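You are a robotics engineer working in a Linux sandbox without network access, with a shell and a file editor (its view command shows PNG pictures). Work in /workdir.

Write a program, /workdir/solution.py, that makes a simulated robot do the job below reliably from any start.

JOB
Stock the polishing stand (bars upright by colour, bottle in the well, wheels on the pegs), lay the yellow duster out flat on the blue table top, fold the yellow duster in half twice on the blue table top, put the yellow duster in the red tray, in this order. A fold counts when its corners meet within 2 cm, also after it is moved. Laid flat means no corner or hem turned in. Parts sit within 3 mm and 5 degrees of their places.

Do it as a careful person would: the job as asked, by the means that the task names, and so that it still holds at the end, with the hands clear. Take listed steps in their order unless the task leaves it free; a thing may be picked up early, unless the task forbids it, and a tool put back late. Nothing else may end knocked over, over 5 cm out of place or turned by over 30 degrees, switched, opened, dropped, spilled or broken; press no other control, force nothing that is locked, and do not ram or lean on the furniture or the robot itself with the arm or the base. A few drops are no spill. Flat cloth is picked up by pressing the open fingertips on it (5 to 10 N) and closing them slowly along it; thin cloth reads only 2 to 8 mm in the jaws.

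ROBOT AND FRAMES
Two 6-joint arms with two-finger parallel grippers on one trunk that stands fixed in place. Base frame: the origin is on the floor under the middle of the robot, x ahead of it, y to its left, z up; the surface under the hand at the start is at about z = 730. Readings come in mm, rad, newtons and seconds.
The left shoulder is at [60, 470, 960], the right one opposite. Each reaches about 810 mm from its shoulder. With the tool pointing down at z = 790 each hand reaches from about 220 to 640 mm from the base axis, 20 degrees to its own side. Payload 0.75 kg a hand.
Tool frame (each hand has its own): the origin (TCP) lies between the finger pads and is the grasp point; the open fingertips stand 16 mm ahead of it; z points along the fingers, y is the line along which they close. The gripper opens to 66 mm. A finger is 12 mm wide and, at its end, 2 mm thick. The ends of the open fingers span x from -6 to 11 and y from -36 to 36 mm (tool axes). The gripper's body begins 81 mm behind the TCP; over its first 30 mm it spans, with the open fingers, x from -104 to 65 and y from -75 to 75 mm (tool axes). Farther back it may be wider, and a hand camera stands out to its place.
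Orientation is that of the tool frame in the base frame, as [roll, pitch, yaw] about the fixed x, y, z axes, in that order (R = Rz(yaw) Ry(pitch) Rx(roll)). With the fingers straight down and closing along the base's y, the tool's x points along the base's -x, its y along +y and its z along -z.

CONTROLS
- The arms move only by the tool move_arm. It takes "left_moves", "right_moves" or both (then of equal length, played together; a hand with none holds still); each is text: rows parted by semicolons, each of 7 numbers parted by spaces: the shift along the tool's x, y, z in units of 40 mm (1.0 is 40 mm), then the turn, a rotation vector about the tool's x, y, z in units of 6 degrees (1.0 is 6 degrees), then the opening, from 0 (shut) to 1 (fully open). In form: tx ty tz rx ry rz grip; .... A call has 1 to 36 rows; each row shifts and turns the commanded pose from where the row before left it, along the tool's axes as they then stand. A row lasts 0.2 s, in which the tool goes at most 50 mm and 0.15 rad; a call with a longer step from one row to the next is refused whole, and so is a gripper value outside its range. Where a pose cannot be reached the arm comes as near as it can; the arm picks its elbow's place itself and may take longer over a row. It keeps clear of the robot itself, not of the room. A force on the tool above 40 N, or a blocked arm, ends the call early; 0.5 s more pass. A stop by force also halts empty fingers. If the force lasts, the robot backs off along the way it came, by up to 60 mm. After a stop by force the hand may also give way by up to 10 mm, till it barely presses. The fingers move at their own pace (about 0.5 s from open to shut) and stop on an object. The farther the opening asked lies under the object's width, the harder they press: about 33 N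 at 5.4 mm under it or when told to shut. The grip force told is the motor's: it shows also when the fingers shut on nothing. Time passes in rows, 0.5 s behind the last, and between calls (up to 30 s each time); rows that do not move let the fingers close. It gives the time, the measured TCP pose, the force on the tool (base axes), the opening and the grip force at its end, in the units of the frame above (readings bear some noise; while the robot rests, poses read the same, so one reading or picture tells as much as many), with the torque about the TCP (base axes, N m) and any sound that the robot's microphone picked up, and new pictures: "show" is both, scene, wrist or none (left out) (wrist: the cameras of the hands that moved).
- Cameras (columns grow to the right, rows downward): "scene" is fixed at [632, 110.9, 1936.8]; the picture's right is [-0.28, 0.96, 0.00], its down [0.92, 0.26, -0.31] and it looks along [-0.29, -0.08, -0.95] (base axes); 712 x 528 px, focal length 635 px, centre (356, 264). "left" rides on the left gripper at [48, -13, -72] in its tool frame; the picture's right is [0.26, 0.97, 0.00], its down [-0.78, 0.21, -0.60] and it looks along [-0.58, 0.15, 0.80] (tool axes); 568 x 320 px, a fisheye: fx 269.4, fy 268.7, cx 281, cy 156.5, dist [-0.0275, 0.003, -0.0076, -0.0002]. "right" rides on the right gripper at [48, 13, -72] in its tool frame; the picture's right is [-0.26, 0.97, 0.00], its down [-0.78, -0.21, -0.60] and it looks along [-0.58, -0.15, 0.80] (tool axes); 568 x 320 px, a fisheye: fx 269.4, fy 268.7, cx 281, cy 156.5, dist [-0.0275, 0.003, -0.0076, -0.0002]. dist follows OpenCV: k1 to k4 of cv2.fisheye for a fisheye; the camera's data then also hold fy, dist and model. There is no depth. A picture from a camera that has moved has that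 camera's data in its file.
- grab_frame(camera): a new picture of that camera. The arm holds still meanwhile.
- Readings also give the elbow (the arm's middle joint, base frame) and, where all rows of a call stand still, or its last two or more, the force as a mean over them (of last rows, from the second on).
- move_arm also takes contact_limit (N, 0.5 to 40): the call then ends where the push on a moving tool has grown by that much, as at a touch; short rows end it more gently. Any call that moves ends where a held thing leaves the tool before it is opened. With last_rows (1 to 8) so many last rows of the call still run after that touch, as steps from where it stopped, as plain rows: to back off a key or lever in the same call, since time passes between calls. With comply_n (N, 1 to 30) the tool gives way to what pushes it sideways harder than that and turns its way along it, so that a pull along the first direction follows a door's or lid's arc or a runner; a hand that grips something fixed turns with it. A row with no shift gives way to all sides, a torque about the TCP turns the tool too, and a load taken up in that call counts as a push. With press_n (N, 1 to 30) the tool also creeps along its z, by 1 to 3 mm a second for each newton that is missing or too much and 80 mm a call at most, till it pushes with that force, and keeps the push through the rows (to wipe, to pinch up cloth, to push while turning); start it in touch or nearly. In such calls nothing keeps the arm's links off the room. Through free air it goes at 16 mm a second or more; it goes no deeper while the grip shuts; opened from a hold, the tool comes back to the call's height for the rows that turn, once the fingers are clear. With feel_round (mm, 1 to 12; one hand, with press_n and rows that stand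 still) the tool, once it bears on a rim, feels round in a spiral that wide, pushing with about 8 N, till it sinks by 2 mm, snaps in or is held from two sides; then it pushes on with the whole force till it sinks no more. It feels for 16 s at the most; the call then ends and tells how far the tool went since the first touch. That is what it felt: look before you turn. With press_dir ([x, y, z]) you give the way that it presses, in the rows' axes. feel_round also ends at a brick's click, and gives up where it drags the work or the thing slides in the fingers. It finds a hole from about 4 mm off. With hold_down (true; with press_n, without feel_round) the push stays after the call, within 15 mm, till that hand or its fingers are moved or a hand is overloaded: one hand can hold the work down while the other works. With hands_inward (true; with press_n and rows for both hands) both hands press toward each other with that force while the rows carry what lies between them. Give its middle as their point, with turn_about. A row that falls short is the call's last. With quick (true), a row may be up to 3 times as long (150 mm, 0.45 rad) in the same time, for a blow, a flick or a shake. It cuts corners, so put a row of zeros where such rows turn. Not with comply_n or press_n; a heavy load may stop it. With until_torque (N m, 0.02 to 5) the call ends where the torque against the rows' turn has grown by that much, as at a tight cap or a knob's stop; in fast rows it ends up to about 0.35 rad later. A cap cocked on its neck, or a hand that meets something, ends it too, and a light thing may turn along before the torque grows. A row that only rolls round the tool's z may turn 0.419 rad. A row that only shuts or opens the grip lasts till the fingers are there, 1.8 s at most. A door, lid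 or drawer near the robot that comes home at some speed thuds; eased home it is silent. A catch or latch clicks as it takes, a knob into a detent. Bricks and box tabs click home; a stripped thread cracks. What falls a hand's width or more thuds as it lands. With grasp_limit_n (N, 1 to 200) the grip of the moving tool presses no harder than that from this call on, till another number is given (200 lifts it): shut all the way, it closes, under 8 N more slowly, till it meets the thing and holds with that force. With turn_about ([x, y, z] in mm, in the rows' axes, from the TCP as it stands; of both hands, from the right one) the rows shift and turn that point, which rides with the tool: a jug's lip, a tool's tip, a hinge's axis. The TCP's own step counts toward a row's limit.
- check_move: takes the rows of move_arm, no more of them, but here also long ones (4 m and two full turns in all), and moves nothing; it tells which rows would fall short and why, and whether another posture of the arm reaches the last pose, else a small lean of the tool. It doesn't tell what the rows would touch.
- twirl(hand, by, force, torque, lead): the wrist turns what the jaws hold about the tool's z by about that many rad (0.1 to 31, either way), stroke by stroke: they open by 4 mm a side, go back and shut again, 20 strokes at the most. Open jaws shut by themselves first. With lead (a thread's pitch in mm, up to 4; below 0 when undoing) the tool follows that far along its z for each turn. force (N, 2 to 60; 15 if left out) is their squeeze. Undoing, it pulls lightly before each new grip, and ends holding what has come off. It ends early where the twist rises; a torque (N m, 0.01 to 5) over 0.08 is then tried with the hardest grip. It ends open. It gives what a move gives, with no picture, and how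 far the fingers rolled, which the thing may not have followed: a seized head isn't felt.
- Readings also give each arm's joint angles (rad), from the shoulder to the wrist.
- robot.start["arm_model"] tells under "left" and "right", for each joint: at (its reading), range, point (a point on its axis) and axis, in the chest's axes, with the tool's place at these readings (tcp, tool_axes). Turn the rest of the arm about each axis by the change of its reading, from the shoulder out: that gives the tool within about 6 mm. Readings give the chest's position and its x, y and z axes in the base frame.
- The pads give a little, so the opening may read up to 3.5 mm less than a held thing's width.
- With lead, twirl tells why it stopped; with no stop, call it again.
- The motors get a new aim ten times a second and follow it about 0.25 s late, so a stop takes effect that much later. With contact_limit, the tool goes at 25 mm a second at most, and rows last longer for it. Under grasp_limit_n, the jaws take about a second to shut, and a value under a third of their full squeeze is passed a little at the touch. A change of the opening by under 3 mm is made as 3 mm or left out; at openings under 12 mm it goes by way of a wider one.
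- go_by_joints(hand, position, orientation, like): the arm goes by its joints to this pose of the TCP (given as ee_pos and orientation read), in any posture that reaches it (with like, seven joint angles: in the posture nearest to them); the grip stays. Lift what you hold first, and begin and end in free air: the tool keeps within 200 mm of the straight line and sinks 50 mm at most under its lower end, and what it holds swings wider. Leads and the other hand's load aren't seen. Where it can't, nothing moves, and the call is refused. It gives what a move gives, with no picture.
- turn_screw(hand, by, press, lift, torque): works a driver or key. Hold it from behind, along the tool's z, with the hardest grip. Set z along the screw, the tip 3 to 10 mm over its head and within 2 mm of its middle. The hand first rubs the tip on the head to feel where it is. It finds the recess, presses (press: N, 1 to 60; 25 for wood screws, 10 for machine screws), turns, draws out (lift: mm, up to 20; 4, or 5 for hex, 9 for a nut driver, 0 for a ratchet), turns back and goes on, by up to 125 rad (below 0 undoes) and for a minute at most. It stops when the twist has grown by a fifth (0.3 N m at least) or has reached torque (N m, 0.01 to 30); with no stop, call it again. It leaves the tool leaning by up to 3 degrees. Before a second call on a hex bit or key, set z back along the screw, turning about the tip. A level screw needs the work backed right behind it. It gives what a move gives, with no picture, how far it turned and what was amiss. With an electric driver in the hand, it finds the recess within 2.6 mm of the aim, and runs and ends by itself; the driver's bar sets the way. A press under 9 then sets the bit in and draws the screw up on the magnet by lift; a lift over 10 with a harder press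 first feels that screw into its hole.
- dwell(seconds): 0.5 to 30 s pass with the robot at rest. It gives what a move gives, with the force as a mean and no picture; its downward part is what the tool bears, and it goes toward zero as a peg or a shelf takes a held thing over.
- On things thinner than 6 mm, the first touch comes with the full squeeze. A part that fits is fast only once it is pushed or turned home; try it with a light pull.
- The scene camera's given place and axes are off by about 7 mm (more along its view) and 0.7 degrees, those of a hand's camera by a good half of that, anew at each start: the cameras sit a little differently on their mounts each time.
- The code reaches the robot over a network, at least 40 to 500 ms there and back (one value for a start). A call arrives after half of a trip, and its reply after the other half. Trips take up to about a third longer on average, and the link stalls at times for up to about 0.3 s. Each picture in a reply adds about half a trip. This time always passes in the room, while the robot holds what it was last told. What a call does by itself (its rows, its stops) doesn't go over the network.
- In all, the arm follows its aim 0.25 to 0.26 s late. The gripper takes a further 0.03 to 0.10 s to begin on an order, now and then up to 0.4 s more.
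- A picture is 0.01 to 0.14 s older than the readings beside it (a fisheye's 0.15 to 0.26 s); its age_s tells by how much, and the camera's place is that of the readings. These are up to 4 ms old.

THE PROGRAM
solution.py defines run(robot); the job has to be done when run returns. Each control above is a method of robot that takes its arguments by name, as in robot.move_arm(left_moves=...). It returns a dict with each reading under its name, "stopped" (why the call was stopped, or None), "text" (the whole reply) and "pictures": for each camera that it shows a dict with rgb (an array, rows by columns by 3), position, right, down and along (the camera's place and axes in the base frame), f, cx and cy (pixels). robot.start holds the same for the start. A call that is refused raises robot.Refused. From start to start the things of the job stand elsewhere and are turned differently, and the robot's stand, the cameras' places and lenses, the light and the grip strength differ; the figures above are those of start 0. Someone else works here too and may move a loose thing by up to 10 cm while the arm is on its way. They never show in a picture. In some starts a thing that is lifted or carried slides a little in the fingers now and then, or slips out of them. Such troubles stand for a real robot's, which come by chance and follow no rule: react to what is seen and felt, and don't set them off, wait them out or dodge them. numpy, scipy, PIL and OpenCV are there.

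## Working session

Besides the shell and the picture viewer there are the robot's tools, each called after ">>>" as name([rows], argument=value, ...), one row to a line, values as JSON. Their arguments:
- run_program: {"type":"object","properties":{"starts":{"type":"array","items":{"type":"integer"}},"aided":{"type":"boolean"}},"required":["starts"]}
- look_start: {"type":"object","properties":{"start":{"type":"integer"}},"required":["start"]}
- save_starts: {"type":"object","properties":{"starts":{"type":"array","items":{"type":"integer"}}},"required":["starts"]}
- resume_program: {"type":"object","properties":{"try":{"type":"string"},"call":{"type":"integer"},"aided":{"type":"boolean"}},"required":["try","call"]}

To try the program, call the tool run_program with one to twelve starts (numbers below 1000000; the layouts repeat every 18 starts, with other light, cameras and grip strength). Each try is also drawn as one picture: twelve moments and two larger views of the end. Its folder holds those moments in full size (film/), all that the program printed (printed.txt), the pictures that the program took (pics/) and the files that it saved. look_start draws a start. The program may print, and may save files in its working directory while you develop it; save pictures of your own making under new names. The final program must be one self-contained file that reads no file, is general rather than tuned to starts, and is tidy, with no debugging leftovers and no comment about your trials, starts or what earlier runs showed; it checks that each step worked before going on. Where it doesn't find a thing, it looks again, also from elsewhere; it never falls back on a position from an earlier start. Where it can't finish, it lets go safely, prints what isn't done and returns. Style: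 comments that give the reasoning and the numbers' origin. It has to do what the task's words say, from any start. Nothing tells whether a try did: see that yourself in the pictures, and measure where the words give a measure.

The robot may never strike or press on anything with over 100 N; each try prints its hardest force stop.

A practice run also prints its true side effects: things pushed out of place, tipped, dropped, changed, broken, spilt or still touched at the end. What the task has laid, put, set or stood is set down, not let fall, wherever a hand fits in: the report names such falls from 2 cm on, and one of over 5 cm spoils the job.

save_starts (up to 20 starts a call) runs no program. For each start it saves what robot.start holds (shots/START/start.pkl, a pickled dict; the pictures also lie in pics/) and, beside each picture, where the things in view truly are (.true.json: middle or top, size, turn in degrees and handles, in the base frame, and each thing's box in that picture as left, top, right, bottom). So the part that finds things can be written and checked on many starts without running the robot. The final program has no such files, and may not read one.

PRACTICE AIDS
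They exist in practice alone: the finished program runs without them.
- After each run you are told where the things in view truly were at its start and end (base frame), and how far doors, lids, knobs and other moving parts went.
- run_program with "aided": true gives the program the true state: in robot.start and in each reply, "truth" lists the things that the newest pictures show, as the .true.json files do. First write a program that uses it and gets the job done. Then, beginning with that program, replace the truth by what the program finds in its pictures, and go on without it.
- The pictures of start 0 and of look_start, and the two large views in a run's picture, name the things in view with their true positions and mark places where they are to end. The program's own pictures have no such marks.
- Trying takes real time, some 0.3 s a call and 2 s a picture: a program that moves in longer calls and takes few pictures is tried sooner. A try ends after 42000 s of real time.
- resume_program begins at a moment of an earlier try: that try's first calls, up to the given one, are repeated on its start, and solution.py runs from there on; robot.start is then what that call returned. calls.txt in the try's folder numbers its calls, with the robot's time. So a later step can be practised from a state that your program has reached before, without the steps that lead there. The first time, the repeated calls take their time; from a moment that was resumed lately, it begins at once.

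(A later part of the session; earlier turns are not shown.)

>>> resume_program(try="109_start54", call=252, aided=true)

```text
start 54: the program ran to its end; ended at 608 s after 45 calls; force stops 0; side effects: none; picture: runs/119_start54/film.png
truly, at the start (base frame, mm): compound bar middle [380.0, -221.0, 766.0], turned -118.0 degrees; compound bar middle [386.0, -277.0, 766.0], turned 44.0 degrees; compound bar middle [316.0, 28.0, 766.0], turned 109.0 degrees; felt wheel middle [332.0, -69.0, 739.0], turned 58.0 degrees; felt wheel middle [305.0, -216.0, 739.0], turned 76.0 degrees; felt wheel middle [303.0, -331.0, 739.0], turned 110.0 degrees; polish bottle middle [433.0, -380.0, 770.0], turned -48.0 degrees; yellow duster middle [505.0, 97.0, 750.0], its own corners [[527.0, 59.0, 731.0], [508.0, -37.0, 733.0], [458.0, 104.0, 799.0], [561.0, 197.0, 731.0]], 30% lying open; blue table top top [492.0, 80.0, 730.0], turned 90.0 degrees; red tray top [450.0, 375.0, 734.0], turned 90.0 degrees; red tray middle [450.0, 375.0, 742.0], turned -90.0 degrees
truly, at the end (base frame, mm): compound bar middle [562.0, -142.0, 774.0], turned -90.0 degrees; compound bar middle [563.0, -202.0, 774.0], turned 90.0 degrees; compound bar middle [563.0, -261.0, 774.0], turned 90.0 degrees; felt wheel middle [500.0, -230.0, 747.0], turned 13.0 degrees; felt wheel middle [500.0, -146.0, 747.0], turned 49.0 degrees; felt wheel middle [500.0, -314.0, 747.0], turned 102.0 degrees; polish bottle middle [561.0, -330.0, 778.0], turned -6.0 degrees; yellow duster middle [449.0, 380.0, 740.0], its own corners [[511.0, 297.0, 743.0], [514.0, 301.0, 743.0], [494.0, 311.0, 735.0], [522.0, 328.0, 738.0]], 27% lying open; blue table top top [492.0, 80.0, 730.0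], turned 90.0 degrees; red tray top [450.0, 375.0, 734.0], turned 90.0 degrees; brown spares box left lid wing middle [332.0, -685.0, 731.0], turned to 0.0 degrees (shut 90.0, open 0.0); white tray middle [192.0, 682.0, 740.0], turned 0.0 degrees; brown spares box lid middle [428.0, -688.0, 731.0], turned to 0.0 degrees (shut 90.0, open 0.0); brown spares box lid flap middle [428.0, -586.0, 731.0], turned to 0.0 degrees (shut 90.0, open 0.0); brown spares box left back ear middle [322.0, -795.0, 731.0], turned to 0.0 degrees (shut 90.0, open 0.0); brown spares box back wall middle [428.0, -795.0, 731.0], turned to -0.0 degrees (shut 90.0, open 0.0)
truly, parts that move: brown spares box left lid wing turns from 90 (shut) to 0 (open) degrees: 0 at the start, 0 to 0 on the way, 0 at the end; brown spares box lid flap turns from 90 (shut) to 0 (open) degrees: 0 at the start, 0 to 0 on the way, 0 at the end; brown spares box lid turns from 90 (shut) to 0 (open) degrees: 0 at the start, 0 to 0 on the way, 0 at the end; brown spares box left back ear turns from 90 (shut) to 0 (open) degrees: 0 at the start, 0 to 0 on the way, 0 at the end; brown spares box back wall turns from 90 (shut) to 0 (open) degrees: -0 at the start, -0 to -0 on the way, -0 at the end; brown spares box right lid wing turns from 90 (shut) to 0 (open) degrees: 0 at the start, 0 to 0 on the way, 0 at the end
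```

```bash
cd /workdir; dev/o.sh 2 | grep -v -E " at |scoop|JOB|over"
```

```text
23:57
runs/118_start54
[258 pinched left [1.  0.9 2.2] [-2.4  3.5  7.9] 3.20
[260 ruck [[366,-22,1],[384,195,1],[386,194,1],[369,-19,1]] top 48.00
[263 held 0.00 [337.5  89.7 738.3]
[263 Traceback (most recent call last):
  File "solution.py",line 2875,in run
    exec(job,globals(),dict(w=w,c=cloth))
    ~~~~^^^^^^^^^^^^^^^^^^^^^^^^^^^^^^^^^^^^
  File "<string>",line 1,in <module>
  File "solution.py",line 2866,in f2s
    w.hold_still({a: widths},len(widths),grasp_limit_n=200); note('held',a.width,tips(a)); w.check_hold(a)
                                                                                               ~~~~~~~~~~~~^^^
  File "solution.py",line 1914,in check_hold
    raise Lost
<run_path>.Lost

runs/119_start54
[258 pinched left [ 1.5 -1.7  2.1] [-1.9  2.1  9.1] 4.30
[260 ruck [[377,-57,1],[407,219,1],[409,220,1],[380,-54,1]] top 36.00
[263 held 2.90 [345.6  88.5 737.4]
[267 again [[400,-17,1],[417,176,1],[420,176,1],[402,-13,1]] top 43.00
[268 held 5.00 [344.   88.5 738. ]
[270 hang [[412,83,53],[414,86,59],[417,99,59],[406,79,57]] top 190.00
[272 down [[418,75,3],[420,79,2],[374,87,1],[413,76,5]] top 43.00
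[277 = f2 [[76,-70,2],[77,-66,2],[29,-59,1],[72,-69,4]] top 31 GAP [49 49] [145. 141.] short 4 fill 0.997 -3 None
[283 SURVEY  [279,281,283]
[290 held 8.30
[297 = tray [[68,-83,13],[71,-79,13],[50,-69,5],[78,-52,8]] top 36 GAP [33 33] [148. 151.] short 11 fill 0.988 -1 None
```

```bash
cd /workdir && wc -l src/*.py dev/folds.py dev/exp.py dev/debug.py && cat dev/queue.txt && cat b.sh
```

```text
   103 src/00_head.py
   218 src/10_arm.py
   219 src/20_vision.py
   296 src/30_world.py
   218 src/40_parts.py
    78 src/45_room.py
   365 src/50_stock.py
   232 src/55_cloth.py
   254 src/60_hands.py
   326 src/70_duster.py
   119 src/80_fold.py
    35 src/90_job.py
   248 dev/folds.py
    40 dev/exp.py
    93 dev/debug.py
  2844 total

#!/bin/sh
cat dev/exp.py dev/folds.py dev/$1.py > /tmp/main.py && python3 build.py /tmp/main.py
```

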